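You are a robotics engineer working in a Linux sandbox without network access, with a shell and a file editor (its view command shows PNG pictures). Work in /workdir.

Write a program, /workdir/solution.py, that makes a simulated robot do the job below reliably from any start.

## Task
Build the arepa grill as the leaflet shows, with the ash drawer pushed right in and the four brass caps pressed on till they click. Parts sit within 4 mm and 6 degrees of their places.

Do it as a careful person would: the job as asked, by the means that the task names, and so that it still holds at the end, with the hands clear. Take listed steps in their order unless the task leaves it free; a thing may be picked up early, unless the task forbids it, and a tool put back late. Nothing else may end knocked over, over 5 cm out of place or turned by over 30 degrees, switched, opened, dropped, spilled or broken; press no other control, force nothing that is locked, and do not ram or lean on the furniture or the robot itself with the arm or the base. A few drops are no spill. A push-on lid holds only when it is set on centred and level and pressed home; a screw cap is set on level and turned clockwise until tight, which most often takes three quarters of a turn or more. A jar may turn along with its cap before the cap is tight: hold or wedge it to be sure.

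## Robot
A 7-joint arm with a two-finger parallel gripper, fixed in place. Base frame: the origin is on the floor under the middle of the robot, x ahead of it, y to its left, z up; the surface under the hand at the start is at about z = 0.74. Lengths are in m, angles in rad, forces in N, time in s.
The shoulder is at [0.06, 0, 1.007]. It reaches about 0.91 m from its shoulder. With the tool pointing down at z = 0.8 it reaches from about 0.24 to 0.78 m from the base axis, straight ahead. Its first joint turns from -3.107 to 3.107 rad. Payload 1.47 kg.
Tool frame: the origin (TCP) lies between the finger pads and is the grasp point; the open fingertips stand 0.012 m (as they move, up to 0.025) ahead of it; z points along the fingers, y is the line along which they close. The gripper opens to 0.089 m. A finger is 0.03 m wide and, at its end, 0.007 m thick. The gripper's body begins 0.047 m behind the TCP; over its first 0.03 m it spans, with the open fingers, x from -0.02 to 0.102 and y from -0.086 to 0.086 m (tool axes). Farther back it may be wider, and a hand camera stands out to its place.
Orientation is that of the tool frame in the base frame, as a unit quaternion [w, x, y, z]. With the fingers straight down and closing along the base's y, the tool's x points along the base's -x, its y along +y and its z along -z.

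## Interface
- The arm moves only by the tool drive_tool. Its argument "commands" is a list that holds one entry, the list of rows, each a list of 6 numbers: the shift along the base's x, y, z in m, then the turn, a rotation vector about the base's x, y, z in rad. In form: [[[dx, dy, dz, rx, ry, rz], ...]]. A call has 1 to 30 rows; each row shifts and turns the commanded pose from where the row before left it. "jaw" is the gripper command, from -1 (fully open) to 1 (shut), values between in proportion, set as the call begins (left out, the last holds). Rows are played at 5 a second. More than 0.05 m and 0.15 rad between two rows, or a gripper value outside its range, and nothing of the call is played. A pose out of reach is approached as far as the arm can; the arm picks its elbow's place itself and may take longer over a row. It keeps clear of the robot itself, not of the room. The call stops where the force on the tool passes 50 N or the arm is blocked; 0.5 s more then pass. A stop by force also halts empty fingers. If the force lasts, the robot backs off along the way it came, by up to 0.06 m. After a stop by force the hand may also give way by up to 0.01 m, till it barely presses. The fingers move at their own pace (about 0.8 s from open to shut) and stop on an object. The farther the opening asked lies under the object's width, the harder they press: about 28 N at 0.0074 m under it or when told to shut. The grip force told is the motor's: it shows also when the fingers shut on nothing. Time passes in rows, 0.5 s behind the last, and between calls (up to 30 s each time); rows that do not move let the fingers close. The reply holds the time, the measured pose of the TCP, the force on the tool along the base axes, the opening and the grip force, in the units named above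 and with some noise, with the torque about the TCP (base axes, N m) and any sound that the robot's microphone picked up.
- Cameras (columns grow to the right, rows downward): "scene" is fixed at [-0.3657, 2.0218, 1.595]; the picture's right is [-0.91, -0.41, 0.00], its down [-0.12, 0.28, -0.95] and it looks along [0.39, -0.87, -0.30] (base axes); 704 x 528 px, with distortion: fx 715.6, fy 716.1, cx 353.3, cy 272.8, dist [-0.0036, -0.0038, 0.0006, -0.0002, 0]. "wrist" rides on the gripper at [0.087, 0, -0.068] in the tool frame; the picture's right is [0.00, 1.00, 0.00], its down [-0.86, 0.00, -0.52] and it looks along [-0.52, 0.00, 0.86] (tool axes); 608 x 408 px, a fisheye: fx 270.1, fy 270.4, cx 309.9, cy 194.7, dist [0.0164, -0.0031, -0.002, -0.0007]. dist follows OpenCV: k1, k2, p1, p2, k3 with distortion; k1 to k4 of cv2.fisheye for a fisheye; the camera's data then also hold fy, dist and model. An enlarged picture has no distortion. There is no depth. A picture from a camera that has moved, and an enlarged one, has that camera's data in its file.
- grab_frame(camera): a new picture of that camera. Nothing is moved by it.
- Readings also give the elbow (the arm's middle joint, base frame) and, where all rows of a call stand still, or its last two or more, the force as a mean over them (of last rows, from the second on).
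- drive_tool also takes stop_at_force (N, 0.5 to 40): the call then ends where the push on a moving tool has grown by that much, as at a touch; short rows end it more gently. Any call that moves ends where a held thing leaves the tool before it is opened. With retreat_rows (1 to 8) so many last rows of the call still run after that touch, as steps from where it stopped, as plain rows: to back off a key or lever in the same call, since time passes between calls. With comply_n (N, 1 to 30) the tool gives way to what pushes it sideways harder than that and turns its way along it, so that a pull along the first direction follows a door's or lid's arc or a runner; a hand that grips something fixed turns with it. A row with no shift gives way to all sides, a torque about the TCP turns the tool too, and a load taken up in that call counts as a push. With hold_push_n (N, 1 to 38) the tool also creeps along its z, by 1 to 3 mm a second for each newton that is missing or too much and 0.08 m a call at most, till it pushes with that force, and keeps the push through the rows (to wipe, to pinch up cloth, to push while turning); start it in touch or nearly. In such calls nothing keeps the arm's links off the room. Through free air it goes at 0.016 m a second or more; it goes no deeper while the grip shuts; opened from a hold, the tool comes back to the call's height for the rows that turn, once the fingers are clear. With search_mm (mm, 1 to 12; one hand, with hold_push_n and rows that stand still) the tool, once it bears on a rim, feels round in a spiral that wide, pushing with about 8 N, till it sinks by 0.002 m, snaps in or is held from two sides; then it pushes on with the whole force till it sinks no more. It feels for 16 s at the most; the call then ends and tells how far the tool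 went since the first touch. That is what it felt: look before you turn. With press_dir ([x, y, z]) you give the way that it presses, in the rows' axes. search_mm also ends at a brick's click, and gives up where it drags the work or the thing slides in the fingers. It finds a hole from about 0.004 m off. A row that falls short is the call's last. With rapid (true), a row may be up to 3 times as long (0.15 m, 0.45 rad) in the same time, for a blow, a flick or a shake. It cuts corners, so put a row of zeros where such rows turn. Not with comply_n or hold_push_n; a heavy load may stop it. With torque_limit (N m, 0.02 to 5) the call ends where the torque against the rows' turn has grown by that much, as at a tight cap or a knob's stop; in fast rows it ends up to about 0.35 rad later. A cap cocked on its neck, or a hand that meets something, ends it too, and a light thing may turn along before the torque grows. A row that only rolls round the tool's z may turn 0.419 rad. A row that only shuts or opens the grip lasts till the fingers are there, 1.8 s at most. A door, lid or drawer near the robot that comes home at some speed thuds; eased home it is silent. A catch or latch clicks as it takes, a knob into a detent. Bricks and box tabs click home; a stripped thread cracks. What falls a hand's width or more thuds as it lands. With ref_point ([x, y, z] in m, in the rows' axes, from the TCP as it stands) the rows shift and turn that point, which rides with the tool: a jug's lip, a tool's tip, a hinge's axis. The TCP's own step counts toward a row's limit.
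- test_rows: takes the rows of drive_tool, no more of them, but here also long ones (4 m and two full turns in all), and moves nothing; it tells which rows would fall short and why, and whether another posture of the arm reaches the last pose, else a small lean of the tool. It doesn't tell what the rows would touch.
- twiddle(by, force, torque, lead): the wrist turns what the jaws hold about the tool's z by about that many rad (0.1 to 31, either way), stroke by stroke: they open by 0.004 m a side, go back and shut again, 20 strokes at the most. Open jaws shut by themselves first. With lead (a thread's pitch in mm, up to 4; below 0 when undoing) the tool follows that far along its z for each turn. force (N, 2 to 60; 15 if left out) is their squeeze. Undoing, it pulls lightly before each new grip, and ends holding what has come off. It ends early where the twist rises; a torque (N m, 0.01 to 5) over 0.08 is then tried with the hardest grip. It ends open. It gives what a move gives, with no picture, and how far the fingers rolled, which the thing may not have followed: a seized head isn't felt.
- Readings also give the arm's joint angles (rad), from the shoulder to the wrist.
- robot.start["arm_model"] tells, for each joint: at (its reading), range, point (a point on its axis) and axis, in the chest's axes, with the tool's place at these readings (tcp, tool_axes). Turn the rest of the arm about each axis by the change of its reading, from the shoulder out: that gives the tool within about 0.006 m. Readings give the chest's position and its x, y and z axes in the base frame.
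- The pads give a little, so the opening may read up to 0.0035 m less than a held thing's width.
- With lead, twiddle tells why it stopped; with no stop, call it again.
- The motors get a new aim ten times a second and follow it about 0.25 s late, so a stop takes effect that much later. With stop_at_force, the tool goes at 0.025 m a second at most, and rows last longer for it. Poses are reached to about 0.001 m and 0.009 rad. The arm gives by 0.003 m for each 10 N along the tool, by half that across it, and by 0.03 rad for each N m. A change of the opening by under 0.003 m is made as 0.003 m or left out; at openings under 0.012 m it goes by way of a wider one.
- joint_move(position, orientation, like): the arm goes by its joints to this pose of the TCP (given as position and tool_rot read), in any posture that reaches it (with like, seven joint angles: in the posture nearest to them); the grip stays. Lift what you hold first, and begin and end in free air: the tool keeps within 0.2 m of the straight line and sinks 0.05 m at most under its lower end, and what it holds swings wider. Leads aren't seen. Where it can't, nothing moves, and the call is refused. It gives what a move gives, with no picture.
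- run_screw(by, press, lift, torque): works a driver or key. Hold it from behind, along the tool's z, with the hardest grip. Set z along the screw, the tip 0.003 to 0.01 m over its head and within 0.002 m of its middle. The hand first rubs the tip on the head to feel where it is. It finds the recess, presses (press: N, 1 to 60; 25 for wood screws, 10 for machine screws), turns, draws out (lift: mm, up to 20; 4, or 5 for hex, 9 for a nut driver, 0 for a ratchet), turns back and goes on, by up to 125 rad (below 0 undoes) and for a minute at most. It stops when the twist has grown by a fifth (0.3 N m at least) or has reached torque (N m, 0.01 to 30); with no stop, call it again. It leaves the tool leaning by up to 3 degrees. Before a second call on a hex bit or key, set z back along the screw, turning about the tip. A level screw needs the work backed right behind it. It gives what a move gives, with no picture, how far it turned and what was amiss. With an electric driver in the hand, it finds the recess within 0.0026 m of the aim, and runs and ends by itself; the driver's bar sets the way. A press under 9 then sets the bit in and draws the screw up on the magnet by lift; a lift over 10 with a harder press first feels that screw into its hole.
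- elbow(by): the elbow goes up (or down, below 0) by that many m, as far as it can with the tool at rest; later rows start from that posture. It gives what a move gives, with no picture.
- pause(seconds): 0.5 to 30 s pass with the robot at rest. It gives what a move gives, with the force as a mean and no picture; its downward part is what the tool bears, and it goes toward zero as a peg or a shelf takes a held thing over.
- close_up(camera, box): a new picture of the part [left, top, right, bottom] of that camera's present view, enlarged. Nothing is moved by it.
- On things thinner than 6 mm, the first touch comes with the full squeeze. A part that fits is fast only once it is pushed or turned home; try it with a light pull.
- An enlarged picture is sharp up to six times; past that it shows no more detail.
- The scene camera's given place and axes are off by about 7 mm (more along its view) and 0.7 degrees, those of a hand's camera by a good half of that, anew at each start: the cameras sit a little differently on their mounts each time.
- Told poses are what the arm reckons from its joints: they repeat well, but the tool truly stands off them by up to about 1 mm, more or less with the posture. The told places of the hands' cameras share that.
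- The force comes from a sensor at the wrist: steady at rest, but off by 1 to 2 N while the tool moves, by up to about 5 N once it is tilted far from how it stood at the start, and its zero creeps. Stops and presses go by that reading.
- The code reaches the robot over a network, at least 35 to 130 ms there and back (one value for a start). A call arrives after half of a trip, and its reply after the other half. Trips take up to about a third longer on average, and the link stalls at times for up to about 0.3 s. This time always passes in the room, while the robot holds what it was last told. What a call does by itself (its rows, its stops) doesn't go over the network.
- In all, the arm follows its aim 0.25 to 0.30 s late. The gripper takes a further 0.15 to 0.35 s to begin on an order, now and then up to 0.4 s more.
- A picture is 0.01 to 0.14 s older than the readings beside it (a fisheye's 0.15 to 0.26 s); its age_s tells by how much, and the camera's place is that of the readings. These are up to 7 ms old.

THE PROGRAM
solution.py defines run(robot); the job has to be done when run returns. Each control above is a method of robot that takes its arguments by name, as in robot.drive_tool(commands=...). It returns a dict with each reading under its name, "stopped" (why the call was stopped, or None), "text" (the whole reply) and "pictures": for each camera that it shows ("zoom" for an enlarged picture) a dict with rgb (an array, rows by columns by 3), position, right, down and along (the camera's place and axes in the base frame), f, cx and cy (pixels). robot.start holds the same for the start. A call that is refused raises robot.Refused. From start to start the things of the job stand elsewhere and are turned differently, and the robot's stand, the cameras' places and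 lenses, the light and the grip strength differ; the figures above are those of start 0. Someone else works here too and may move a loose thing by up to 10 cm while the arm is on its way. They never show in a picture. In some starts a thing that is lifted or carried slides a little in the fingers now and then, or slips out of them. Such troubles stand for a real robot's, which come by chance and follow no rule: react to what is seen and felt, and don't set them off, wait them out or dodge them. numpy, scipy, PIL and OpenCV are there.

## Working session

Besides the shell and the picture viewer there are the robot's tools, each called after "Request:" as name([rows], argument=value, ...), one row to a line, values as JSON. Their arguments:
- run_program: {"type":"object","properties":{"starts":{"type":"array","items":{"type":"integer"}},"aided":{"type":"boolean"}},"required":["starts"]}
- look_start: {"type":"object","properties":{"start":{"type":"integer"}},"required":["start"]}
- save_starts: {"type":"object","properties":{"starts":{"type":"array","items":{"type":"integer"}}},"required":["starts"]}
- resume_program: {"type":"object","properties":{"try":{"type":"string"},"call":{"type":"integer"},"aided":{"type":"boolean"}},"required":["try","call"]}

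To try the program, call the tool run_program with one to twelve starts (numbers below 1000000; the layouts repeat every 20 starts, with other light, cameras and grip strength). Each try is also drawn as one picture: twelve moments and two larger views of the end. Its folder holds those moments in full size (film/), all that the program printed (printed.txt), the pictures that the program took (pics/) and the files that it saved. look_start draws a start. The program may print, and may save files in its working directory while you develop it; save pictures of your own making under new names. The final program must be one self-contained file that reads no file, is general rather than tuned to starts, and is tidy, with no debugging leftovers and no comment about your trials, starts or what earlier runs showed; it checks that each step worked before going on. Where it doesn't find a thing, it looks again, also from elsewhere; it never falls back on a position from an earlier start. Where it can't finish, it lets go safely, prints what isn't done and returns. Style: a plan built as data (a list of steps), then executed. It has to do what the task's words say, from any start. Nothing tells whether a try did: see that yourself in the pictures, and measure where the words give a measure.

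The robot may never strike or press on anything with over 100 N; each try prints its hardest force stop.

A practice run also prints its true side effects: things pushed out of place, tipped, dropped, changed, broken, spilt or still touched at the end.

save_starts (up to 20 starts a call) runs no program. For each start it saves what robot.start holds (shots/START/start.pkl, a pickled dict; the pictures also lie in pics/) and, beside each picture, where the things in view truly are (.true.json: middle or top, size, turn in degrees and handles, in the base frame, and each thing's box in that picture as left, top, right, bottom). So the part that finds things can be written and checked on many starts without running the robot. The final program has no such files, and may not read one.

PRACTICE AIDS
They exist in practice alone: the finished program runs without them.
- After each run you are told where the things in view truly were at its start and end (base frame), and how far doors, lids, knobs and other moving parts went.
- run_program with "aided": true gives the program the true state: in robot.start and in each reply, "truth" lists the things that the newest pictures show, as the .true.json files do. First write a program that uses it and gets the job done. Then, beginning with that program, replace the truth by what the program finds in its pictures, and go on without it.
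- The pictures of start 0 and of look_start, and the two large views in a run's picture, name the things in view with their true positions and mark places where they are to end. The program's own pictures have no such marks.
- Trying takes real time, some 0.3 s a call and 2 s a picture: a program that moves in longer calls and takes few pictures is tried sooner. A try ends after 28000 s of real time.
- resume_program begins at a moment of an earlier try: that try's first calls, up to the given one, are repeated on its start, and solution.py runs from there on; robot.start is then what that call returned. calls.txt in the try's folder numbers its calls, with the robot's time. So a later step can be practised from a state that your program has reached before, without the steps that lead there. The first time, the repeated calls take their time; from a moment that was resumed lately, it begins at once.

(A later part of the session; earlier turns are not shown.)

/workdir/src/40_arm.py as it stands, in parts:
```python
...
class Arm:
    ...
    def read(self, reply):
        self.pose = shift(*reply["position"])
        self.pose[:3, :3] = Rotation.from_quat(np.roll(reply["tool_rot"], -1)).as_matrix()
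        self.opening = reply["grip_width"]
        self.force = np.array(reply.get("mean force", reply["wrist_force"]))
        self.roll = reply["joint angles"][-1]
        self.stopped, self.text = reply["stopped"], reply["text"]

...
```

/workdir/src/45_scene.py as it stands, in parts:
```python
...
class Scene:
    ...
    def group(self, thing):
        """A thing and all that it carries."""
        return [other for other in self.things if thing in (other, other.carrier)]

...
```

```bash
cd /workdir && cat src/30_vision.py src/35_bench.py dev/tools.py dev/v.py
```

```text
# ------------------------------------------------------------------------------------- pictures

class View:
    """One picture, with its lens, its told place, and the (shape, pose) pairs of the hand in it."""

    def __init__(self, picture, hand_shapes, mount_error):
        self.rgb = np.asarray(picture["rgb"])
        self.focal = np.array([picture["f"], picture.get("fy", picture["f"])])
        self.centre = np.array([picture["cx"], picture["cy"]])
        self.fisheye = np.array(picture["dist"]) if picture.get("model") == "fisheye" else None
        self.told = shift(*picture["position"])
        axes = np.column_stack([picture["right"], picture["down"], picture["along"]])
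        self.told[:3, :3] = Rotation.from_matrix(axes).as_matrix()
        self.pose = self.told @ mount_error
        self.hand = hand_shapes
        smooth = cv2.GaussianBlur(self.rgb.astype(np.float32), (0, 0), 0.7)
        self.slopes = [cv2.Sobel(smooth, -1, *order, scale=1 / 8) for order in ((1, 0), (0, 1))]

    def lens(self, points):
        """The pixels of points that are given in the camera's axes."""
        if self.fisheye is None:
            return points[..., :2] / np.maximum(points[..., 2:], 1e-4) * self.focal + self.centre
        across = np.maximum(np.hypot(points[..., 0], points[..., 1]), 1e-12)
        angle = np.arctan2(across, points[..., 2])
        bent = angle * np.polyval(np.r_[self.fisheye[::-1], 1], np.minimum(angle, 1.4) ** 2)
        return points[..., :2] * (bent / across)[..., None] * self.focal + self.centre

    def project(self, points):
        return self.lens(apply(inv(self.pose), points))

    def shows(self, pixels, margin=4):
        size = np.array(self.rgb.shape[1::-1])
        inside = ((pixels > margin) & (pixels < size - 1 - margin)).all(axis=-1)
        if self.fisheye is not None:
            inside &= np.linalg.norm(pixels - self.centre, axis=-1) < 0.47 * size[0]
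        return inside

    def first_hits(self, rays, things):
        """Depth and normal where rays from the camera meet the hand or the (shape, pose) things."""
        depth, normal = np.full(len(rays), np.inf), np.zeros((len(rays), 3))
        for shape, pose in [*things, *self.hand]:
            far, facing = shape.cast(apply(inv(pose), self.pose[:3, 3]), rays @ pose[:3, :3])
            nearer = far < depth
            depth[nearer], normal[nearer] = far[nearer], facing[nearer] @ pose[:3, :3].T
        return depth, normal


def sample(image, pixels):
    """The image's values at an array of pixel places."""
    grid = pixels.reshape(len(pixels), -1, 2).astype(np.float32)
    values = cv2.remap(image, grid, None, cv2.INTER_LINEAR, borderMode=cv2.BORDER_REPLICATE)
    return values.reshape(pixels.shape[:-1] + image.shape[2:])


class Trace:
    """The edges of a posed shape that a view should show, and the picture's edges beside them."""

    PITCH = 9

    def __init__(self, view, shape, pose, others):
        self.view = view
        eye = view.pose[:3, 3]
        pixel = np.linalg.norm(apply(pose, shape.middle) - eye) / view.focal[0]
        edge, fraction = shape.edge_samples(apply(inv(pose), eye), self.PITCH * pixel)
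        ends = shape.corners[shape.edges[edge]]
        along = unit(ends[:, 1] - ends[:, 0]) @ pose[:3, :3].T
        local = ends[:, 0] + (ends[:, 1] - ends[:, 0]) * fraction[:, None]
        points = apply(pose, local)
        pixels = view.project(points)
        aside = np.cross(along, unit(points - eye))
        kept = np.flatnonzero(view.shows(pixels) & (np.linalg.norm(aside, axis=1) > 0.25))
        sight = points[kept] - eye
        distance = np.linalg.norm(sight, axis=1)
        (left, left_face), (right, right_face) = (
            view.first_hits(unit(sight + side * unit(aside[kept])), [(shape, pose), *others])
            for side in (-0.02 * MM, 0.02 * MM))
        unhidden = np.minimum(left, right) > distance - 0.5 * MM
        stands_out = np.maximum(left, right) > distance + 0.7 * MM
        kept = kept[unhidden & (stands_out | ((left_face * right_face).sum(axis=1) < 0.9))]
        self.edge, self.fraction = edge[kept], fraction[kept]
        self.local, self.pixels = local[kept], pixels[kept]
        self.tangent = unit(view.project(points[kept] + 0.1 * MM * along[kept]) - self.pixels)
        self.normal = self.tangent[:, ::-1] * [1, -1]

    def offsets(self, camera_from_shape):
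        """How far each sample moves across its edge, in pixels, with the shape posed otherwise."""
        return ((self.view.lens(apply(camera_from_shape, self.local)) - self.pixels) * self.normal).sum(axis=1)

    def scan(self, reach):
        """For each sample and each offset up to reach: how surely, and just where, an edge runs."""
        across = np.arange(-reach, reach + 1)
        grid = (self.pixels[:, None, None] + across[:, None, None] * self.normal[:, None, None]
                + np.linspace(-4.5, 4.5, 7)[:, None] * self.tangent[:, None, None])
        slope_x, slope_y = (sample(slope, grid) for slope in self.view.slopes)
        cos, sin = self.normal.T.astype(np.float32)[:, :, None, None, None]
        power = ((cos * slope_x + sin * slope_y).mean(axis=2) ** 2).sum(axis=2)
        clutter = ((cos * slope_y - sin * slope_x) ** 2).mean(axis=2).sum(axis=2)
        clutter = ndimage.uniform_filter1d(clutter, 3, axis=1)
        size = np.sqrt(power)
        before, after = np.roll(size, 1, axis=1), np.roll(size, -1, axis=1)
        peak = (size > before) & (size >= after)
        peak[:, [0, -1]] = False
        sure = peak * power / (power + 2 * clutter + 0.3)
        sure *= size / (ndimage.maximum_filter1d(size, 7, axis=1) + 1e-6)
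        place = across + peak * 0.5 * (after - before) / np.maximum(2 * size - before - after, 1e-6)
        return sure ** 2, place


Fit = namedtuple("Fit", "pose support samples")


def align(traces, placings, spread, search=True):
    """Finds the numbers that lay the traces on the pictures' edges.

    placings(numbers) gives each trace's shape in its camera's axes, and spread tells how far each
    number is expected to be off zero. Returns the numbers and, for each sample, how well an edge
    bears it out.
    """
    free = np.flatnonzero(spread)
    basis = np.diag(spread)[free]

    def offsets(scaled):
        return np.concatenate([t.offsets(p) for t, p in zip(traces, placings(scaled @ basis))])

    rates = np.column_stack([offsets(0.01 * row) / 0.01 for row in np.eye(len(free))])
    swing = np.percentile(np.linalg.norm(rates, axis=1), 90)
    reach = int(np.clip(2.2 * swing + 4, 6, 70)) if search else 5
    sure, place = (np.vstack(part) for part in zip(*(t.scan(reach) for t in traces)))
    rows = np.arange(len(sure))
    best = np.zeros(len(free))
    if search:
        rng = np.random.default_rng(0)
        few = rows[::len(rows) // 500 + 1]
        seeds, width = best[None], 1.0
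        while True:
            blur = max(1.0, width * swing / (9 if len(free) <= 3 else 5))
            bell = -np.arange(-3 * int(blur), 3 * int(blur) + 1) ** 2 / (2 * blur ** 2)
            field = np.exp(ndimage.grey_dilation(np.log(sure[few] + 1e-6), structure=bell[None]))
            field[:, [0, -1]] = 0
            tries = np.vstack([seeds, rng.choice(seeds, 2000) + width * rng.standard_normal((2000, len(free)))])
            columns = np.clip(np.rint(tries @ rates[few].T).astype(int) + reach, 0, 2 * reach)
            merit = field[np.arange(len(few)), columns].mean(axis=1) * np.exp(-0.01 * (tries ** 2).sum(axis=1))
            seeds = tries[np.argsort(-merit)[:20]]
            if width * swing < 1.5:
                break
            width *= 0.45
        best = seeds[0]
    for blur in (1.5, 1.2, 1.0, 0.8, 0.7, 0.7):
        miss = place - offsets(best)[:, None]
        pull = sure * np.exp(-miss ** 2 / (2 * blur ** 2))
        nearest = pull.argmax(axis=1)
        weight = pull[rows, nearest]
        stiffness = (rates.T * weight) @ rates + np.eye(len(free))
        best = best + np.linalg.solve(stiffness, rates.T @ (weight * miss[rows, nearest]) - best)
    borne = (sure * (np.abs(place - offsets(best)[:, None]) < 1.5)).max(axis=1)
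    return best @ basis, np.minimum(borne / 0.4, 1)


def fit(shape, pose, views, spread, others=(), pivot=None, search=True):
    """Moves a shape, from the given pose, onto its edges in the views.

    spread gives the expected shifts and turns along the axes of pivot, a frame within the shape.
    """
    pivot = np.eye(4) if pivot is None else pivot
    borne = np.zeros(0)
    for scale in (1.0, 0.25, 0.0) if search else (0.0,):
        traces = [t for t in (Trace(view, shape, pose, others) for view in views) if len(t.local)]
        if sum(len(t.local) for t in traces) < 8:
            return Fit(pose, 0.0, 0)

        def moved(numbers):
            return pose @ pivot @ twist(numbers) @ inv(pivot)

        numbers, borne = align(traces, lambda n: [inv(t.view.pose) @ moved(n) for t in traces],
                               np.asarray(spread) * (scale or 0.25), search=scale > 0)
        pose = moved(numbers)
    return Fit(pose, borne.mean(), len(borne))


def fit_mount(views, shape, pose):
    """How the camera truly sits on the hand, from views of one flat-lying thing from several sides.

    Returns the mount's error, the thing's pose, and how well the poorest view bears them out.
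    """
    error, spread = np.eye(4), np.r_[4 * MM, 4 * MM, 5 * MM, np.full(3, 0.4 * DEG), 3 * MM, 3 * MM, 0.7 * DEG]
    for scale in (1.0, 0.3, 0.3):
        for view in views:
            view.pose = view.told @ error
        traces = [Trace(view, shape, pose, ()) for view in views]

        def placings(numbers):
            return [inv(view.told @ error @ twist(numbers)) @ pose @ flat(*numbers[6:8], 0, numbers[8]) for view in views]

        numbers, borne = align(traces, placings, scale * spread)
        error, pose = error @ twist(numbers), pose @ flat(*numbers[6:8], 0, numbers[8])
    shares = np.split(borne, np.cumsum([len(trace.local) for trace in traces])[:-1])
    return error, pose, min(share.mean() for share in shares)

# ------------------------------------------------------------------------- the bench from above

CELL = 2.5 * MM
GRID_X, GRID_Y = np.arange(0.15, 1.1, CELL), np.arange(-0.85, 0.85, CELL)
GRID = np.stack(np.meshgrid(GRID_X, GRID_Y, indexing="ij"), axis=-1)


def cell_of(points):
    cells = np.rint((np.asarray(points)[..., :2] - GRID[0, 0]) / CELL).astype(int)
    return np.clip(cells, 0, np.array(GRID.shape[:2]) - 1)


def values_at(grid, points):
    return grid[tuple(np.moveaxis(cell_of(points), -1, 0))]


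def disc(radius):
    cells = int(round(radius / CELL))
    return (np.hypot(*np.mgrid[-cells:cells + 1, -cells:cells + 1]) <= cells + 0.3).astype(np.uint8)


def grown(mask, radius):
    return cv2.dilate(mask.astype(np.uint8), disc(radius)) > 0


def shrunk(mask, radius):
    return ~grown(~mask, radius)


def filled(size, cells):
    """A mask of the convex hull of some cells."""
    hull = cv2.convexHull(np.ascontiguousarray(cells[:, ::-1], np.int32))
    return cv2.fillConvexPoly(np.zeros(size, np.uint8), hull, 1) > 0


def footprint(shape, pose):
    return np.any([filled(GRID.shape[:2], cell_of(apply(pose, solid))) for solid in shape.solids], axis=0)


def hidden_by(view, things):
    """The pixels of a view that the (shape, pose) things cover."""
    mask = np.zeros(view.rgb.shape[:2], bool)
    for shape, pose in things:
        for solid in shape.solids:
            points = np.vstack([solid] + [(solid + corner) / 2 for corner in solid[:16]])
            pixels = np.clip(view.project(apply(pose, points)), -2000, 2000)
            mask |= filled(mask.shape, np.rint(pixels[:, ::-1]))
    return mask


def distance_from(mask):
    """How far each cell lies from the mask; below zero within it."""
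    if not mask.any():
        return np.ones(mask.shape)
    return CELL * (ndimage.distance_transform_edt(~mask) - ndimage.distance_transform_edt(mask))


def tint(colours, one, other):
    return np.log((colours[..., one] + 6) / (colours[..., other] + 6))


def top_view(view, height, hiders=()):
    """A view's colours on a level plane, and how near it was to each cell (zero where it didn't see)."""
    points = np.dstack([GRID, np.full(GRID.shape[:2], height)])
    pixels = view.project(points)
    hidden = ndimage.maximum_filter(hidden_by(view, [*view.hand, *hiders]), 9)
    seen = view.shows(pixels) & (sample(hidden.astype(np.float32), pixels) == 0)
    colours = sample(cv2.GaussianBlur(view.rgb.astype(np.float32), (0, 0), 0.8), pixels)
    return colours, seen / np.linalg.norm(points - view.pose[:3, 3], axis=2)


def darkened(colours, painted):
    """Where it is much darker than the paint round about."""
    light, weight = np.log(colours[..., 1] + 6), painted
    for _ in range(3):
        total, count = (cv2.GaussianBlur(part.astype(np.float32), (0, 0), 24) for part in (light * weight, weight))
        usual = total / (count + 1e-6)
        weight = painted & (light > usual - 0.15)
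    return cv2.GaussianBlur(light - usual, (0, 0), 1.5) < -0.33


class Bench:
    """What some views show of the bench: its painted top, and the things that lie on it."""

    PLANE = 12 * MM

    def __init__(self, views, height):
        self.views, self.height = views, height
        colours, nearness = map(np.array, zip(*(top_view(view, height + self.PLANE) for view in views)))
        nearest = nearness.argmax(axis=0)[None]
        self.colours = np.take_along_axis(colours, nearest[..., None], axis=0)[0]
        self.seen = nearness.max(axis=0) > 0
        near = nearness.max(axis=0) > np.percentile(nearness.max(axis=0)[self.seen], 50)
        self.paint = np.percentile(tint(self.colours, 0, 1)[near], 20)
        painted = (nearness > 0) & (tint(colours, 0, 1) < 0.42 * self.paint)
        bare = np.array([mask & ~darkened(image, mask) for image, mask in zip(colours, painted)])
        self.covered = self.seen & ~np.take_along_axis(bare, nearest, axis=0)[0]

    def top_and_clutter(self, things):
        """The cells of the bench's top, and those where something other than the given things stands."""
        seen = bare = np.zeros_like(self.seen)
        for view in self.views:
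            colours, nearness = top_view(view, self.height, things)
            seen, bare = seen | (nearness > 0), bare | (nearness > 0) & (tint(colours, 0, 1) < 0.4 * self.paint)
        patches, count = ndimage.label(shrunk(grown(bare, 5 * MM), 20 * MM))
        sizes = np.bincount(patches.ravel())
        top = grown(filled(bare.shape, np.argwhere((patches > 0) & (sizes[patches] > 0.05 * sizes[1:].max()))), 15 * MM)
        return top, grown(shrunk(seen & ~bare & shrunk(top, 10 * MM), 12 * MM), 12 * MM)

    def candidates(self, name, taken, count):
        """The likeliest poses of a large part that lies flat, going by its outline alone."""
        covered = (self.covered & ~taken).astype(np.float32)[::2, ::2]
        bare = (self.seen & ~self.covered).astype(np.float32)[::2, ::2]
        yaws, scores = np.arange(0, 360 if name == "drawer" else 180, 5) * DEG, []
        for yaw in yaws:
            inside = np.any([filled((91, 91), np.rint(apply(turn(z=yaw), solid)[:, :2] / (2 * CELL)) + 45)
                             for solid in SHAPES[name].solids], axis=0)
            whole = ndimage.binary_closing(inside, iterations=2)
            rim = ndimage.binary_dilation(whole, iterations=4) & ~ndimage.binary_dilation(whole)
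            border = whole & ~ndimage.binary_erosion(whole, iterations=4)
            inner = inside / inside.sum() + border / border.sum()
            scores.append(cv2.filter2D(covered, -1, inner / 2) + cv2.filter2D(bare, -1, rim / rim.sum()))
        scores = np.array(scores)
        peaks = np.argwhere((scores == ndimage.maximum_filter(scores, (7, 9, 9), mode="wrap")) & (scores > 1.15))
        peaks = peaks[np.argsort(-scores[tuple(peaks.T)])[:count]]
        return [(flat(*GRID[2 * i, 2 * j], self.height, yaws[k]), scores[k, i, j] / 2) for k, i, j in peaks]

    def find(self, name, shape, others=()):
        """The pose of a large part, in a list that is empty if it isn't there; the others are (shape, pose)
        pairs that are known already."""
        taken = np.any([np.zeros_like(self.seen)] + [footprint(*other) for other in others], axis=0)
        best, best_merit = [], 0.3
        for start, outline in self.candidates(name, taken, 4):
            views = sorted(self.views, key=lambda view: apart(view.pose, start)[0])[:2]
            for half_turn in (0, np.pi) if name in ("base", "rack") else (0,):
                found = fit(shape, start @ turn(z=half_turn), views, [7 * MM, 7 * MM, 0, 0, 0, 3 * DEG])
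                if found.support * outline > best_merit:
                    best, best_merit = [found.pose], found.support * outline
        return best

    def caps(self, others):
        """The poses of the brass caps that lie about clear of the other things, the surest first."""
        taken = grown(np.any([footprint(*other) for other in others], axis=0), 5 * MM)
        brass = (tint(self.colours, 1, 2) > 0.45) & (np.abs(tint(self.colours, 0, 1) - 0.1) < 0.4)
        inside = disc(12 * MM)
        ring = disc(27 * MM) - np.pad(disc(20 * MM), 3)
        score = (cv2.filter2D((brass & self.seen & ~taken).astype(np.float32), -1, inside / inside.sum())
                 - cv2.filter2D((self.covered & ~taken).astype(np.float32), -1, ring / ring.sum()))
        score = ndimage.gaussian_filter(score, 1)
        peaks = np.argwhere((score == ndimage.maximum_filter(score, 11)) & (score > 0.25))
        return [shift(*GRID[i, j], self.height) for i, j in peaks[np.argsort(-score[tuple(peaks.T)])]
                if np.linalg.norm(GRID[i, j] - SHOULDER[:2]) < 0.85]
import glob,json,pickle,sys
from PIL import Image
for _f in sorted(glob.glob('/workdir/src/*.py')): exec(open(_f).read())
np.set_printoptions(precision=4,suppress=True,linewidth=160)
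NOM=shift(0.0868,0,-0.0671); NOM[:3,:3]=np.array([[0,1,0],[-.8561,0,-.5169],[-.5169,0,.8561]]).T
def load(png,opening=0.0888,err=np.eye(4)):
    p=json.load(open(png[:-4]+'.json')); p['rgb']=np.array(Image.open(png).convert('RGB'))
    v=View(p,[],err); v.tool=v.told@inv(NOM); v.hand=[(finger_shape(round(opening,3)),v.tool)]; return v
def V(p,T,o,err=np.eye(4)):
    v=View(p,[(finger_shape(round(o,3)),T)],err); v.tool=T; return v
def draw(view,things,others=(),k=1.5,crop=None):
    im=(255*(view.rgb/255.)**0.7).astype(np.uint8); im=cv2.resize(im,None,fx=k,fy=k,interpolation=cv2.INTER_CUBIC)
    for i,(s,p) in enumerate(things):
        t=Trace(view,s,p,list(others)+[x for j,x in enumerate(things) if j!=i])
        if not len(t.local): continue
        sure,place=t.scan(5); b=(sure*(np.abs(place)<1.5)).max(axis=1)
        for u,bb,tg in zip(t.pixels,b,t.tangent):
            a=((u+.5)*k-.5)
            cv2.line(im,tuple(np.rint((a-tg*1.5)*16).astype(int)),tuple(np.rint((a+tg*1.5)*16).astype(int)),(0,255,0) if bb>.25 else (255,0,0),1,cv2.LINE_AA,4)
    return im
def sheet(ims,cols,out='pics/m.png'):
    h=max(i.shape[0] for i in ims);w=max(i.shape[1] for i in ims)
    o=np.zeros((h*((len(ims)+cols-1)//cols),w*cols,3),np.uint8)
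    for n,i in enumerate(ims): o[n//cols*h:n//cols*h+i.shape[0],n%cols*w:n%cols*w+i.shape[1]]=i
    Image.fromarray(o).save(out)
def pfit(build,dims,free,poses,views,pspread,err=np.eye(4),espread=np.zeros(6),perview=np.zeros(6),blurs=(4,4,3,3,2,2,1.5,1,1,.8),others=(),which=None):
    """parametric fit. poses: list of object poses; which: list of (view idx,pose idx)"""
    dims=dict(dims); poses=[p.copy() for p in poses]; pv=np.zeros((len(views),6))
    which=which or [(i,j) for i in range(len(views)) for j in range(len(poses))]
    for blur in blurs:
        sh=Shape(build(**dims))
        for v,d in zip(views,pv): v.pose=v.told@err@twist(d)
        tr=[(i,j,Trace(views[i],sh,poses[j],list(others)+[(sh,p) for jj,p in enumerate(poses) if jj!=j and (i,jj) in which])) for i,j in which]
        tr=[x for x in tr if len(x[2].local)]
        sp=np.r_[np.ones(len(free))*2,np.tile(pspread,len(poses)),espread,np.tile(perview,len(views))]
        a=len(free);b=a+6*len(poses)
        def off(x):
            d=dict(dims)
            for n,v in zip(free,x): d[n]+=v
            C=np.vstack(build(**d))*MM; o=[]
            for i,j,t in tr:
                e=C[sh.edges[t.edge]]; t.local=e[:,0]+(e[:,1]-e[:,0])*t.fraction[:,None]
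                o.append(t.offsets(inv(views[i].told@err@twist(x[b:b+6])@twist(pv[i]+x[b+6+6*i:b+12+6*i]))@poses[j]@twist(x[a+6*j:a+6*j+6])))
            return np.concatenate(o)
        fr=np.flatnonzero(sp); J=np.column_stack([off(np.eye(len(sp))[i]*sp[i]*.01)/.01 for i in fr])
        sure,place=(np.vstack(p) for p in zip(*(t.scan(int(3*blur)+2) for _,_,t in tr)))
        pull=sure*np.exp(-place**2/2/blur**2); n=pull.argmax(1); r=np.arange(len(n)); w=pull[r,n]; m=place[r,n]
        cur=np.r_[np.zeros(b+6),pv.ravel()][fr]/sp[fr]
        H=(J.T*w)@J+np.eye(len(fr)); x=np.zeros(len(sp)); x[fr]=np.linalg.solve(H,J.T@(w*m)-cur)*sp[fr]
        for nn,v in zip(free,x): dims[nn]+=v
        poses=[p@twist(x[a+6*j:a+6*j+6]) for j,p in enumerate(poses)]; err=err@twist(x[b:b+6]); pv+=x[b+6:].reshape(-1,6)
    for v,d in zip(views,pv): v.pose=v.told@err@twist(d)
    sd=np.sqrt(np.diag(np.linalg.inv(H)))[:a]*2*.5
    print(' '.join(f'{k}={dims[k]:.2f}({s:.2f})' for k,s in zip(free,sd)),'| rms %.2f w %.2f n %d'%(np.sqrt((w*m*m).sum()/w.sum()),w.mean(),len(w)))
    for p in poses: print('  pose',p[:3,3],Rotation.from_matrix(p[:3,:3]).as_euler('xyz',degrees=True).round(2))
    return dims,poses,err
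def m6(n,err=None):
    global _m6
    if '_m6' not in globals(): _m6=pickle.load(open('/workdir/data/m6.pkl','rb'))
    p,s=_m6[n]; q=s['tool_rot']; T=shift(*s['position']); T[:3,:3]=Rotation.from_quat(q[1:]+q[:1]).as_matrix()
    return V(p,T,s['grip_width'],np.load('/workdir/dev/err6.npy') if err is None else err)
import inspect
dd=lambda f:{k:float(v.default) for k,v in inspect.signature(f).parameters.items()}
def bp(v,u,P,axis,val):
    C=inv(P)@v.pose; r=C[:3,:3]@np.r_[(np.array(u)-v.centre)/v.focal,1]; e=C[:3,3]; return ((e+r*(val*MM-e[axis])/r[axis])/MM).round(1).tolist()
def state(run,call=None):
    fs=sorted(glob.glob(f'/workdir/runs/{run}/state_*.pkl')); f=fs[-1] if call is None else f'/workdir/runs/{run}/state_{call:04d}.pkl'
    d=pickle.load(open(f,'rb')); sc=Scene(d['height']); sc.to_edge=d['edge'].astype(float); sc.to_clutter=d['clutter'].astype(float)
    sc.things=[Thing(n,P) for n,P,c in d['things']]
    for t,(n,P,c) in zip(sc.things,d['things']):
        if isinstance(c,int): t.hand_over(sc.things[c])
    return sc
def plot(sc,masks=()):
    im=np.zeros(sc.to_edge.shape+(3,),np.uint8); im[sc.to_edge>0]=60; im[sc.to_clutter<0]=(200,200,0)
    for m,c in masks: im[m]=c
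    im[sc.cover(sc.things)]+=np.array((90,50,0),np.uint8); return np.ascontiguousarray(im[0:340,30:650][::-1,::-1])
# python dev/v.py RUNDIR n n n -> overlays of recorded fits
exec(open('/workdir/dev/tools.py').read())
def rec(run,n):
    d=pickle.load(open(f'/workdir/runs/{run}/s{int(n):03d}.pkl','rb'))
    if d['rgb'].ndim<3: d['rgb']=cv2.imdecode(d['rgb'],1)
    v=View(dict(rgb=d['rgb'],f=d['focal'][0],fy=d['focal'][1],cx=d['centre'][0],cy=d['centre'][1],position=d['told'][:3,3],right=d['told'][:3,0],down=d['told'][:3,1],along=d['told'][:3,2]),[(finger_shape(round(d['opening'],3)),d['tool'])],np.eye(4))
    v.fisheye=d['fisheye']; v.pose=d['pose']; d['view']=v
    d['shape']=joined([(SHAPES[n],p) for n,p in d['group']]); d['solids']=[(SHAPES[n],p) for n,p in d['others']]
    return d
if __name__=='__main__':
    ims=[]; run=None
    for a in sys.argv[1:]:
        if '_' in a: run=a; continue
        d=rec(run,a); im=draw(d['view'],[(d['shape'],d['after'])],d['solids'],k=1.0 if len(sys.argv)>5 else 1.3)
        cv2.putText(im,f"{run} {a} {d['name']}",(5,15),0,.5,(255,255,0),1); ims.append(im)
    sheet(ims,min(3,len(ims)))
```

```bash
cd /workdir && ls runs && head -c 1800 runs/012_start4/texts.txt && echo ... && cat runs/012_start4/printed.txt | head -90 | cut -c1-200
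```

```text
002_start6
003_start6
004_start6
005_start6
006_start2
007_start6
008_start6
009_start0
009_start13
009_start15
009_start18
009_start2
009_start5
009_start7
009_start8
010_start4
011_start13
011_start2
011_start4
012_start13
012_start2
012_start4
012_start8
--1 drive_tool {}
clock: 1.2
position: [0.2796, -0.2351, 1.0899]
tool_rot: [0.001, 0.0, 1.0, 0.001]
wrist_force: [0.0, -0.1, 0.1]
mean force: [-0.11, -0.11, 0.12]
wrist_torque: [0.02, 0.0, 0.0]
grip_width: 0.0888
finger_force: 0.1
joint angles: [-0.806, -0.527, -0.01, 2.176, -0.002, 1.491, 2.325]
elbow: [-0.0111, 0.0729, 1.2869]
joints allow a turn about the tool's z of: [0.873, -6.283]
chest position: [-0.0, -0.0001, 1.0071]
chest axes: [[1.0, 0.0, 0.0], [0.0, 1.0, 0.0], [0.0, 0.0, 1.0]]
--2 joint_move {'position': [0.45, -0.2351, 1.1099999999999999], 'orientation': [6.123233995736766e-17, 1.0, 0.0, 0.0], 'like': [-0.5424908263483454, 0, 0, 1.5, 0, 1.5, -0.5424908263483452]}
clock: 5.2
position: [0.4501, -0.2349, 1.1095]
tool_rot: [-0.001, 1.0, 0.001, -0.002]
wrist_force: [0.2, -0.1, 0.0]
wrist_torque: [0.01, 0.03, 0.01]
grip_width: 0.0888
finger_force: 0.0
joint angles: [-0.497, -0.066, -0.042, 1.705, -0.003, 1.506, -0.543]
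elbow: [0.0879, -0.0179, 1.303]
chest position: [-0.0, -0.0001, 1.0071]
chest axes: [[1.0, 0.0, 0.0], [0.0, 1.0, 0.0], [0.0, 0.0, 1.0]]
--3 drive_tool {'jaw': -1.0}
clock: 8.0
position: [0.5195, -0.4408, 1.1108]
tool_rot: [0.0, 0.963, -0.002, 0.269]
wrist_force: [-0.3, 0.5, 0.0]
mean force: [-0.31, 0.13, 0.01]
wrist_torque: [-0.06, -0.04, -0.04]
grip_width: 0.0888
finger_force: 0.0
joint angles: [-0.733, 0.278, -0.202, 1.44, 0.536, 1.133, -1.073]
elbow: [0.149, -0.095, 1.2752]
joints allow a turn about the tool's z of: [4.189, -2.094]
chest position: [-0.0, -0.0001, 1.0071]
chest axes: [[1.0, 0.0, 0.0], [0.0, 1.0, 0.0], [0.0, 0.0, 1.0]]
--4 grab_frame {'camera': 'wrist'}
taken
--5 drive_tool {'jaw': -1.0}
clock: 10.7
position: [0.5206, -0.2189, 1.1097]
tool_rot: [0.001, 0.964, 0.001, 0.265]
wrist_force: [-0.3, 0.4, -0.1]
mean force: [-0.42, 0.57, -...
== unfolding the arm c0 t0 cpu1
== finding the parts c2 t5 cpu1
    c23 t49 at [573.4 -19.6 775.1] F[0.1 0.0 0.2] w0.0 touch  
  s1 c27 rack sup 0.67/1001 d[-1.0 -1.3 0.0][0.0 0.0 -0.3]
  s2 c29 grate sup 0.74/1323 d[4.7 -0.8 0.0][0.0 0.0 -0.0] vs truth [3.8 1.2 -1.9] yaw 0.2 tilt 0
  s3 c31 drawer sup 0.91/574 d[2.2 -1.9 0.0][0.0 0.0 0.0] vs truth [-2.6 -0.7 -0.9] yaw 0.0 tilt 0
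  s4 c33 holder sup 0.68/880 d[2.8 -1.0 0.0][0.0 0.0 0.0]
== base c33 t77 cpu16
  height 0.7386 mount [-1.5 -1.7 -5.7]
  s5 c35 base sup 0.81/860 d[1.3 0.1 0.0][0.0 0.0 -0.2] vs truth [-1.6 -1.2 2.6] yaw 0.4 tilt 0
  s6 c36 grate sup 0.72/1036 d[-4.3 -3.4 0.0][0.0 0.0 -0.1] vs truth [-0.3 -2.5 -1.9] yaw 0.1 tilt 0
  s7 c37 cap sup 0.75/36 d[-2.3 -3.2 0.0][0.0 0.0 -0.2]
  s8 c38 cap sup 0.90/26 d[-3.8 -4.3 0.0][0.0 0.0 0.5]
  s9 c39 cap sup 0.00>0.00/0 UNSEEN d[0.0 0.0 0.0][0.0 0.0 0.0]
  s10 c40 cap sup 0.85/50 d[-4.4 -3.4 0.0][0.0 0.0 -1.1]
  s11 c42 cap sup 1.00/60 d[-1.7 0.7 0.0][0.0 0.0 -0.1]
  take cap [417.7 -60.7 738.6] cost 0.0 lean 0 strain 0 stretch 0.287 roll 21
  s12 c45 cap sup 0.87/128 d[2.3 0.6 2.3][0.0 0.0 -0.0]
    c53 t110 at [330.7 -269.7 768.4] F[0.0 0.1 -0.1] w28.1 touch  
  let go at [229.3 -260.9 1.8] F[0.0 0.1 -0.1] w28.1
  s13 c58 cap sup 0.96/48 d[0.7 -0.0 0.0][0.0 0.0 -1.0]
  take cap [353.3 -189.3 738.6] cost 0.0 lean 0 strain 0 stretch 0.273 roll -33
  s14 c61 cap sup 0.97/109 d[0.4 -0.5 2.1][0.0 0.0 -0.0]
    c69 t142 at [330.5 89.8 787.4] F[0.1 -0.3 -0.3] w27.6 None  OUT OF REACH
    new keys {'out of reach, approached as far as the arm can': "row 3 (row 3: the arm would meet the robot's body; short by 0.005 m and 0.0 rad)"}
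  let go at [-129.3 -233.8 20.8] F[0.1 -0.3 -0.3] w27.6
  s15 c74 cap sup 0.73/57 d[-7.4 -0.8 0.0][0.0 0.0 -0.2]
  take cap [355.6 -95.9 738.6] cost 0.0 lean 0 strain 0 stretch 0.235 roll 13
  s16 c77 cap sup 0.90/128 d[3.2 1.2 2.5][0.0 0.0 0.0]
    c84 t170 at [310.0 149.9 847.1] F[0.1 0.0 -0.3] w27.6 None  OUT OF REACH
base: a pose is out of reach
== base c84 t170 cpu22
  height 0.7386 mount [-1.5 -1.7 -5.7]
    c86 SOUND ['heard: thud']
    c86 t175 at [503.1 -17.8 957.9] F[-0.0 0.4 -0.0] w88.8 None {'heard': 'thud'} 
    new keys {'heard': 'thud'}
  s17 c87 base sup 0.77/846 d[-0.7 1.5 0.0][0.0 0.0 0.1] vs truth [-0.1 -0.4 2.6] yaw 0.5 tilt 0
  s18 c88 grate sup 0.69/1044 d[1.8 -0.0 0.0][0.0 0.0 0.1] vs truth [1.5 -2.4 -1.9] yaw 0.2 tilt 0
  s19 c89 cap sup 0.93/30 d[-1.5 -0.5 0.0][0.0 0.0 0.2]
  drag 0 11 from [574.8 -20.4] -85 to [545.0 -20.4] -85
  s20 c92 base sup 0.55>0.55/589 d[0.4 -0.4 0.0][0.0 0.0 0.0] vs truth [-0.5 -0.9 2.6] yaw 0.5 tilt 0
  s21 c104 base sup 0.72/845 d[-0.8 -0.3 0.0][0.0 0.0 0.3] vs truth [-0.3 -0.3 2.6] yaw -0.1 tilt 0
  s22 c105 grate sup 0.67/1012 d[-0.3 0.2 0.0][0.0 0.0 -0.0] vs truth [1.2 -2.3 -1.9] yaw 0.2 tilt 0
  s23 c106 cap sup 0.86/26 d[1.3 0.1 0.0][0.0 0.0 -0.8]
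  s24 c107 cap sup 0.96/48 d[-0.2 0.3 0.0][0.0 0.0 -0.3]
  drag 1 9 from [548.6 -19.3] -85 to [528.8 -34.2] -65
  s25 c110 base sup 0.66>0.66/700 d[1.0 -0.3 0.0][0.0 0.0 0.1] vs truth [-0.5 -1.3 2.6] yaw -0.1 tilt 0
  s26 c122 base sup 0.69/713 d[1.7 -0.2 0.0][0.0 0.0 3.6] vs truth [0.4 -1.2 2.6] yaw 0.2 tilt 0
  s27 c123 grate sup 0.67/1019 d[0.2 0.2 0.0][0.0 0.0 0.0] vs truth [1.4 -2.1 -1.9] yaw 0.2 tilt 0
  s28 c124 cap sup 0.95/23 d[0.5 0.3 0.0][0.0 0.0 -0.0]
  s29 c125 cap sup 0.98/42 d[0.2 -0.1 0.0][0.0 0.0 -0.1]
== post 1 of 4 c125 t247 cpu36
Traceback (most recent call last):
  File "solution.py", line 1595, in run
    _run0(_Robot(robot)); print("\n"*40+f"END c{_S['calls']} t{_S['clock']:.0f} cpu{_time.process_time():.0f}")
    ~~~~~^^^^^^^^^^^^^^^
  File "solution.py", line 1514, in run
    step.action(builder, *step.arguments)
    ~~~~~~~~~~~^^^^^^^^^^^^^^^^^^^^^^^^^^
  File "solution.py", line 1590, in g
    return getattr(b,step.action.__name__)(*a)
           ~~~~~~~~~~~~~~~~~~~~~~~~~~~~~~~^^^^
  File "solution.py", line 1468, in mount
    way(self, self.seat)
    ~~~^^^^^^^^^^^^^^^^^
  File "solution.py", line 1409, in lower_in
    self.line_up(seat, 0, entry + 20 * MM)
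    ~~~~~~~~~~~~^^^^^^^^^^^^^^^^^^^^^^^^^^
  File "solution.py", line 1399, in line_up
    self.travel(self.at(seat, out, height))
                ~~~~~~~^^^^^^^^^^^^^^^^^^^
  File "solution.py", line 1390, in at
    return self.holding(self.base.pose @ shift(y=-out, z=height) @ seat)
                        ~~~~~~~~~~~~~~~~~~~~~~~~~~~~~~~~~~~~~~~~~^~~~~~
ValueError: matmul: Input operand 1 does not have enough dimensions (has 0, gufunc core with signature (n?,k),(k,m?)->(n?,m?) requires 1)
```

```bash
cd /workdir && cat > dev/j.py <<'E'
import sys,re,ast
t=open(f'/workdir/runs/{sys.argv[1]}/texts.txt').read().split('\n--')
last=None
for b in t:
    m=re.search(r'joint angles: (.*)',b)
    if not m: continue
    j=ast.literal_eval(m.group(1)); e=ast.literal_eval(re.search(r'elbow: (.*)',b).group(1)); p=ast.literal_eval(re.search(r'position: (\[.*)',b).group(1))
    if last is None or abs(j[2]-last)>float(sys.argv[2]): print(b.split()[0].strip('-'),b.split()[1][:5],p,[round(x,1) for x in j],e); last=j[2]
E
python dev/j.py 012_start4 .25; echo; python dev/j.py 012_start13 .3
```

```text
1 drive [0.2796, -0.2351, 1.0899] [-0.8, -0.5, -0.0, 2.2, -0.0, 1.5, 2.3] [-0.0111, 0.0729, 1.2869]
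7 drive [0.5199, -0.0, 1.1098] [-0.5, -0.5, 0.4, 2.3, 0.3, 0.8, -0.2] [-0.02, 0.0621, 1.2869]
9 drive [0.5201, 0.22, 1.1096] [-0.5, -0.4, 0.9, 2.1, 0.2, 0.8, 0.3] [-0.0021, 0.0841, 1.286]
11 drive [0.5199, 0.4398, 1.1106] [-1.3, -0.5, 1.9, 1.5, 0.2, 1.1, 0.7] [0.07, 0.174, 1.248]
17 drive [0.5685, -0.0374, 0.9604] [-2.3, -0.2, 2.2, 1.9, 0.2, 1.1, -1.8] [0.1571, 0.0401, 1.2858]
19 drive [0.5282, -0.0165, 0.9334] [-2.7, 0.3, 2.6, 2.6, -0.4, 0.2, 0.3] [0.046, -0.0381, 1.302]
25 drive [0.5728, -0.0201, 0.9295] [-2.4, -0.3, 2.3, 1.9, 0.2, 1.1, -0.2] [0.1681, 0.0441, 1.2808]
26 drive [0.4488, 0.2241, 0.9579] [-2.2, 0.4, 2.7, 2.6, -0.4, 0.3, 0.3] [0.041, -0.067, 1.2959]
28 drive [0.5152, -0.222, 0.959] [-2.7, 0.2, 2.2, 2.4, -0.5, 0.3, 0.4] [0.0441, -0.0562, 1.2991]
32 drive [0.3669, -0.3632, 0.9593] [-1.9, -0.5, 1.1, 2.5, 0.9, 0.5, -0.7] [0.1431, 0.093, 1.2781]
41 drive [0.3095, -0.1604, 0.9587] [-1.3, -1.4, 0.7, 3.0, 1.0, 1.1, -0.7] [0.0131, 0.2779, 1.1013]
44 drive [0.4171, -0.0607, 0.8244] [-1.6, -0.9, 1.5, 2.5, 1.1, 1.1, -0.4] [0.1299, 0.2261, 1.1881]
53 drive [0.3307, -0.2697, 0.7684] [-2.6, -0.5, 1.9, 2.5, 0.8, 0.6, -0.9] [0.212, 0.0341, 1.2611]
55 drive [0.33, -0.2699, 0.8264] [-2.3, -0.4, 1.5, 2.5, 0.7, 0.8, -0.8] [0.179, 0.062, 1.2731]
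56 drive [0.33, -0.2699, 0.9266] [-2.0, -0.6, 1.1, 2.4, 0.6, 1.1, -0.7] [0.167, 0.112, 1.2609]
57 drive [0.281, -0.2216, 0.9588] [-1.5, -1.3, 0.7, 2.9, 1.0, 1.0, -0.7] [0.074, 0.269, 1.133]
60 drive [0.3526, -0.1883, 0.825] [-1.8, -0.5, 1.3, 2.6, 0.7, 0.8, -1.1] [0.1429, 0.1111, 1.2711]
65 drive [0.354, -0.1892, 0.7695] [-2.2, -0.4, 1.8, 2.6, 0.7, 0.5, -1.1] [0.1689, 0.058, 1.278]
68 drive [0.3303, 0.0894, 0.797] [-1.1, -1.8, 1.4, 2.8, 1.5, 1.9, -0.7] [-0.0332, 0.2739, 0.9379]
72 drive [0.3303, 0.0892, 0.9266] [-1.2, -1.6, 1.0, 2.6, 1.1, 1.9, -0.7] [-0.011, 0.288, 1.0321]
76 drive [0.355, -0.0958, 0.8252] [-1.7, -1.4, 1.3, 2.7, 1.3, 1.5, -0.7] [0.1508, 0.2768, 1.0649]
85 drive [0.3096, 0.15, 0.9319] [-1.1, -1.7, 0.9, 2.5, 1.1, 2.0, -0.0] [-0.0429, 0.2791, 0.9991]
91 drive [0.6404, -0.015, 0.8357] [-2.2, -1.5, 1.5, 1.6, 1.5, 1.7, 0.8] [0.277, 0.2019, 1.0378]
103 drive [0.48, -0.0175, 0.9585] [-1.5, -1.5, 1.1, 2.6, 1.6, 1.4, -0.9] [0.082, 0.294, 1.0501]
109 drive [0.6132, -0.0136, 0.8286] [-2.1, -1.4, 1.5, 1.8, 1.4, 1.6, -0.1] [0.2581, 0.218, 1.0519]
121 drive [0.4594, -0.0259, 0.9579] [-1.5, -1.5, 1.1, 2.7, 1.5, 1.4, -1.0] [0.072, 0.2951, 1.0469]

1 drive [0.3688, 0.1729, 1.0899] [1.0, -0.5, -0.4, 2.1, -0.2, 1.5, -2.4] [0.0339, -0.0869, 1.2898]
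2 joint [0.4503, 0.1725, 1.1105] [0.5, -0.2, -0.0, 1.8, -0.0, 1.5, 0.4] [0.0641, 0.0, 1.3049]
9 drive [0.5196, -0.2203, 1.1101] [0.4, -0.4, -0.8, 2.1, -0.1, 0.8, -0.4] [0.0038, -0.068, 1.2909]
11 drive [0.5204, -0.44, 1.1097] [1.4, -0.5, -2.0, 1.5, -0.1, 1.0, -0.7] [0.0791, -0.1631, 1.2548]
34 drive [0.589, -0.031, 0.9597] [1.2, -0.3, -1.3, 2.3, -0.6, 0.4, 0.5] [0.088, -0.076, 1.2929]
40 drive [0.4389, -0.1649, 0.9603] [0.4, -0.7, -0.9, 2.7, -1.0, 0.6, 0.7] [-0.0762, -0.1101, 1.2482]
43 drive [0.4795, -0.1032, 0.8267] [1.7, -0.3, -2.0, 2.4, -0.4, 0.7, 0.6] [0.123, -0.0921, 1.2831]
52 drive [0.4698, -0.25, 0.7684] [1.8, -0.5, -2.3, 2.2, -0.7, 0.7, 0.5] [0.132, -0.172, 1.239]
55 drive [0.4693, -0.2503, 0.9288] [1.4, -0.2, -1.9, 2.1, -0.2, 1.0, 0.2] [0.097, -0.082, 1.2908]
56 drive [0.4099, -0.2141, 0.96] [1.8, 0.7, -2.4, 2.7, 0.9, 0.6, -0.7] [0.0551, 0.1592, 1.259]
59 drive [0.7362, -0.0518, 0.8296] [0.4, 1.1, -0.9, 1.1, 0.8, 1.3, 0.5] [0.3299, 0.0699, 1.112]
72 drive [0.5211, -0.022, 0.9599] [2.2, 0.5, -2.2, 2.5, 0.8, 0.5, -0.6] [0.0319, 0.1109, 1.2821]
80 drive [0.5347, 0.1781, 0.9129] [1.5, 0.5, -1.3, 2.0, 0.5, 1.1, -0.0] [0.122, 0.1461, 1.2589]
132 drive [0.5345, 0.3399, 0.8557] [1.4, 0.7, -0.9, 1.7, 0.6, 1.1, 0.2] [0.1469, 0.2029, 1.2059]
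135 drive [0.5066, -0.1063, 0.8976] [1.8, -0.1, -2.0, 2.2, -0.1, 0.9, 0.2] [0.118, -0.041, 1.2961]
```

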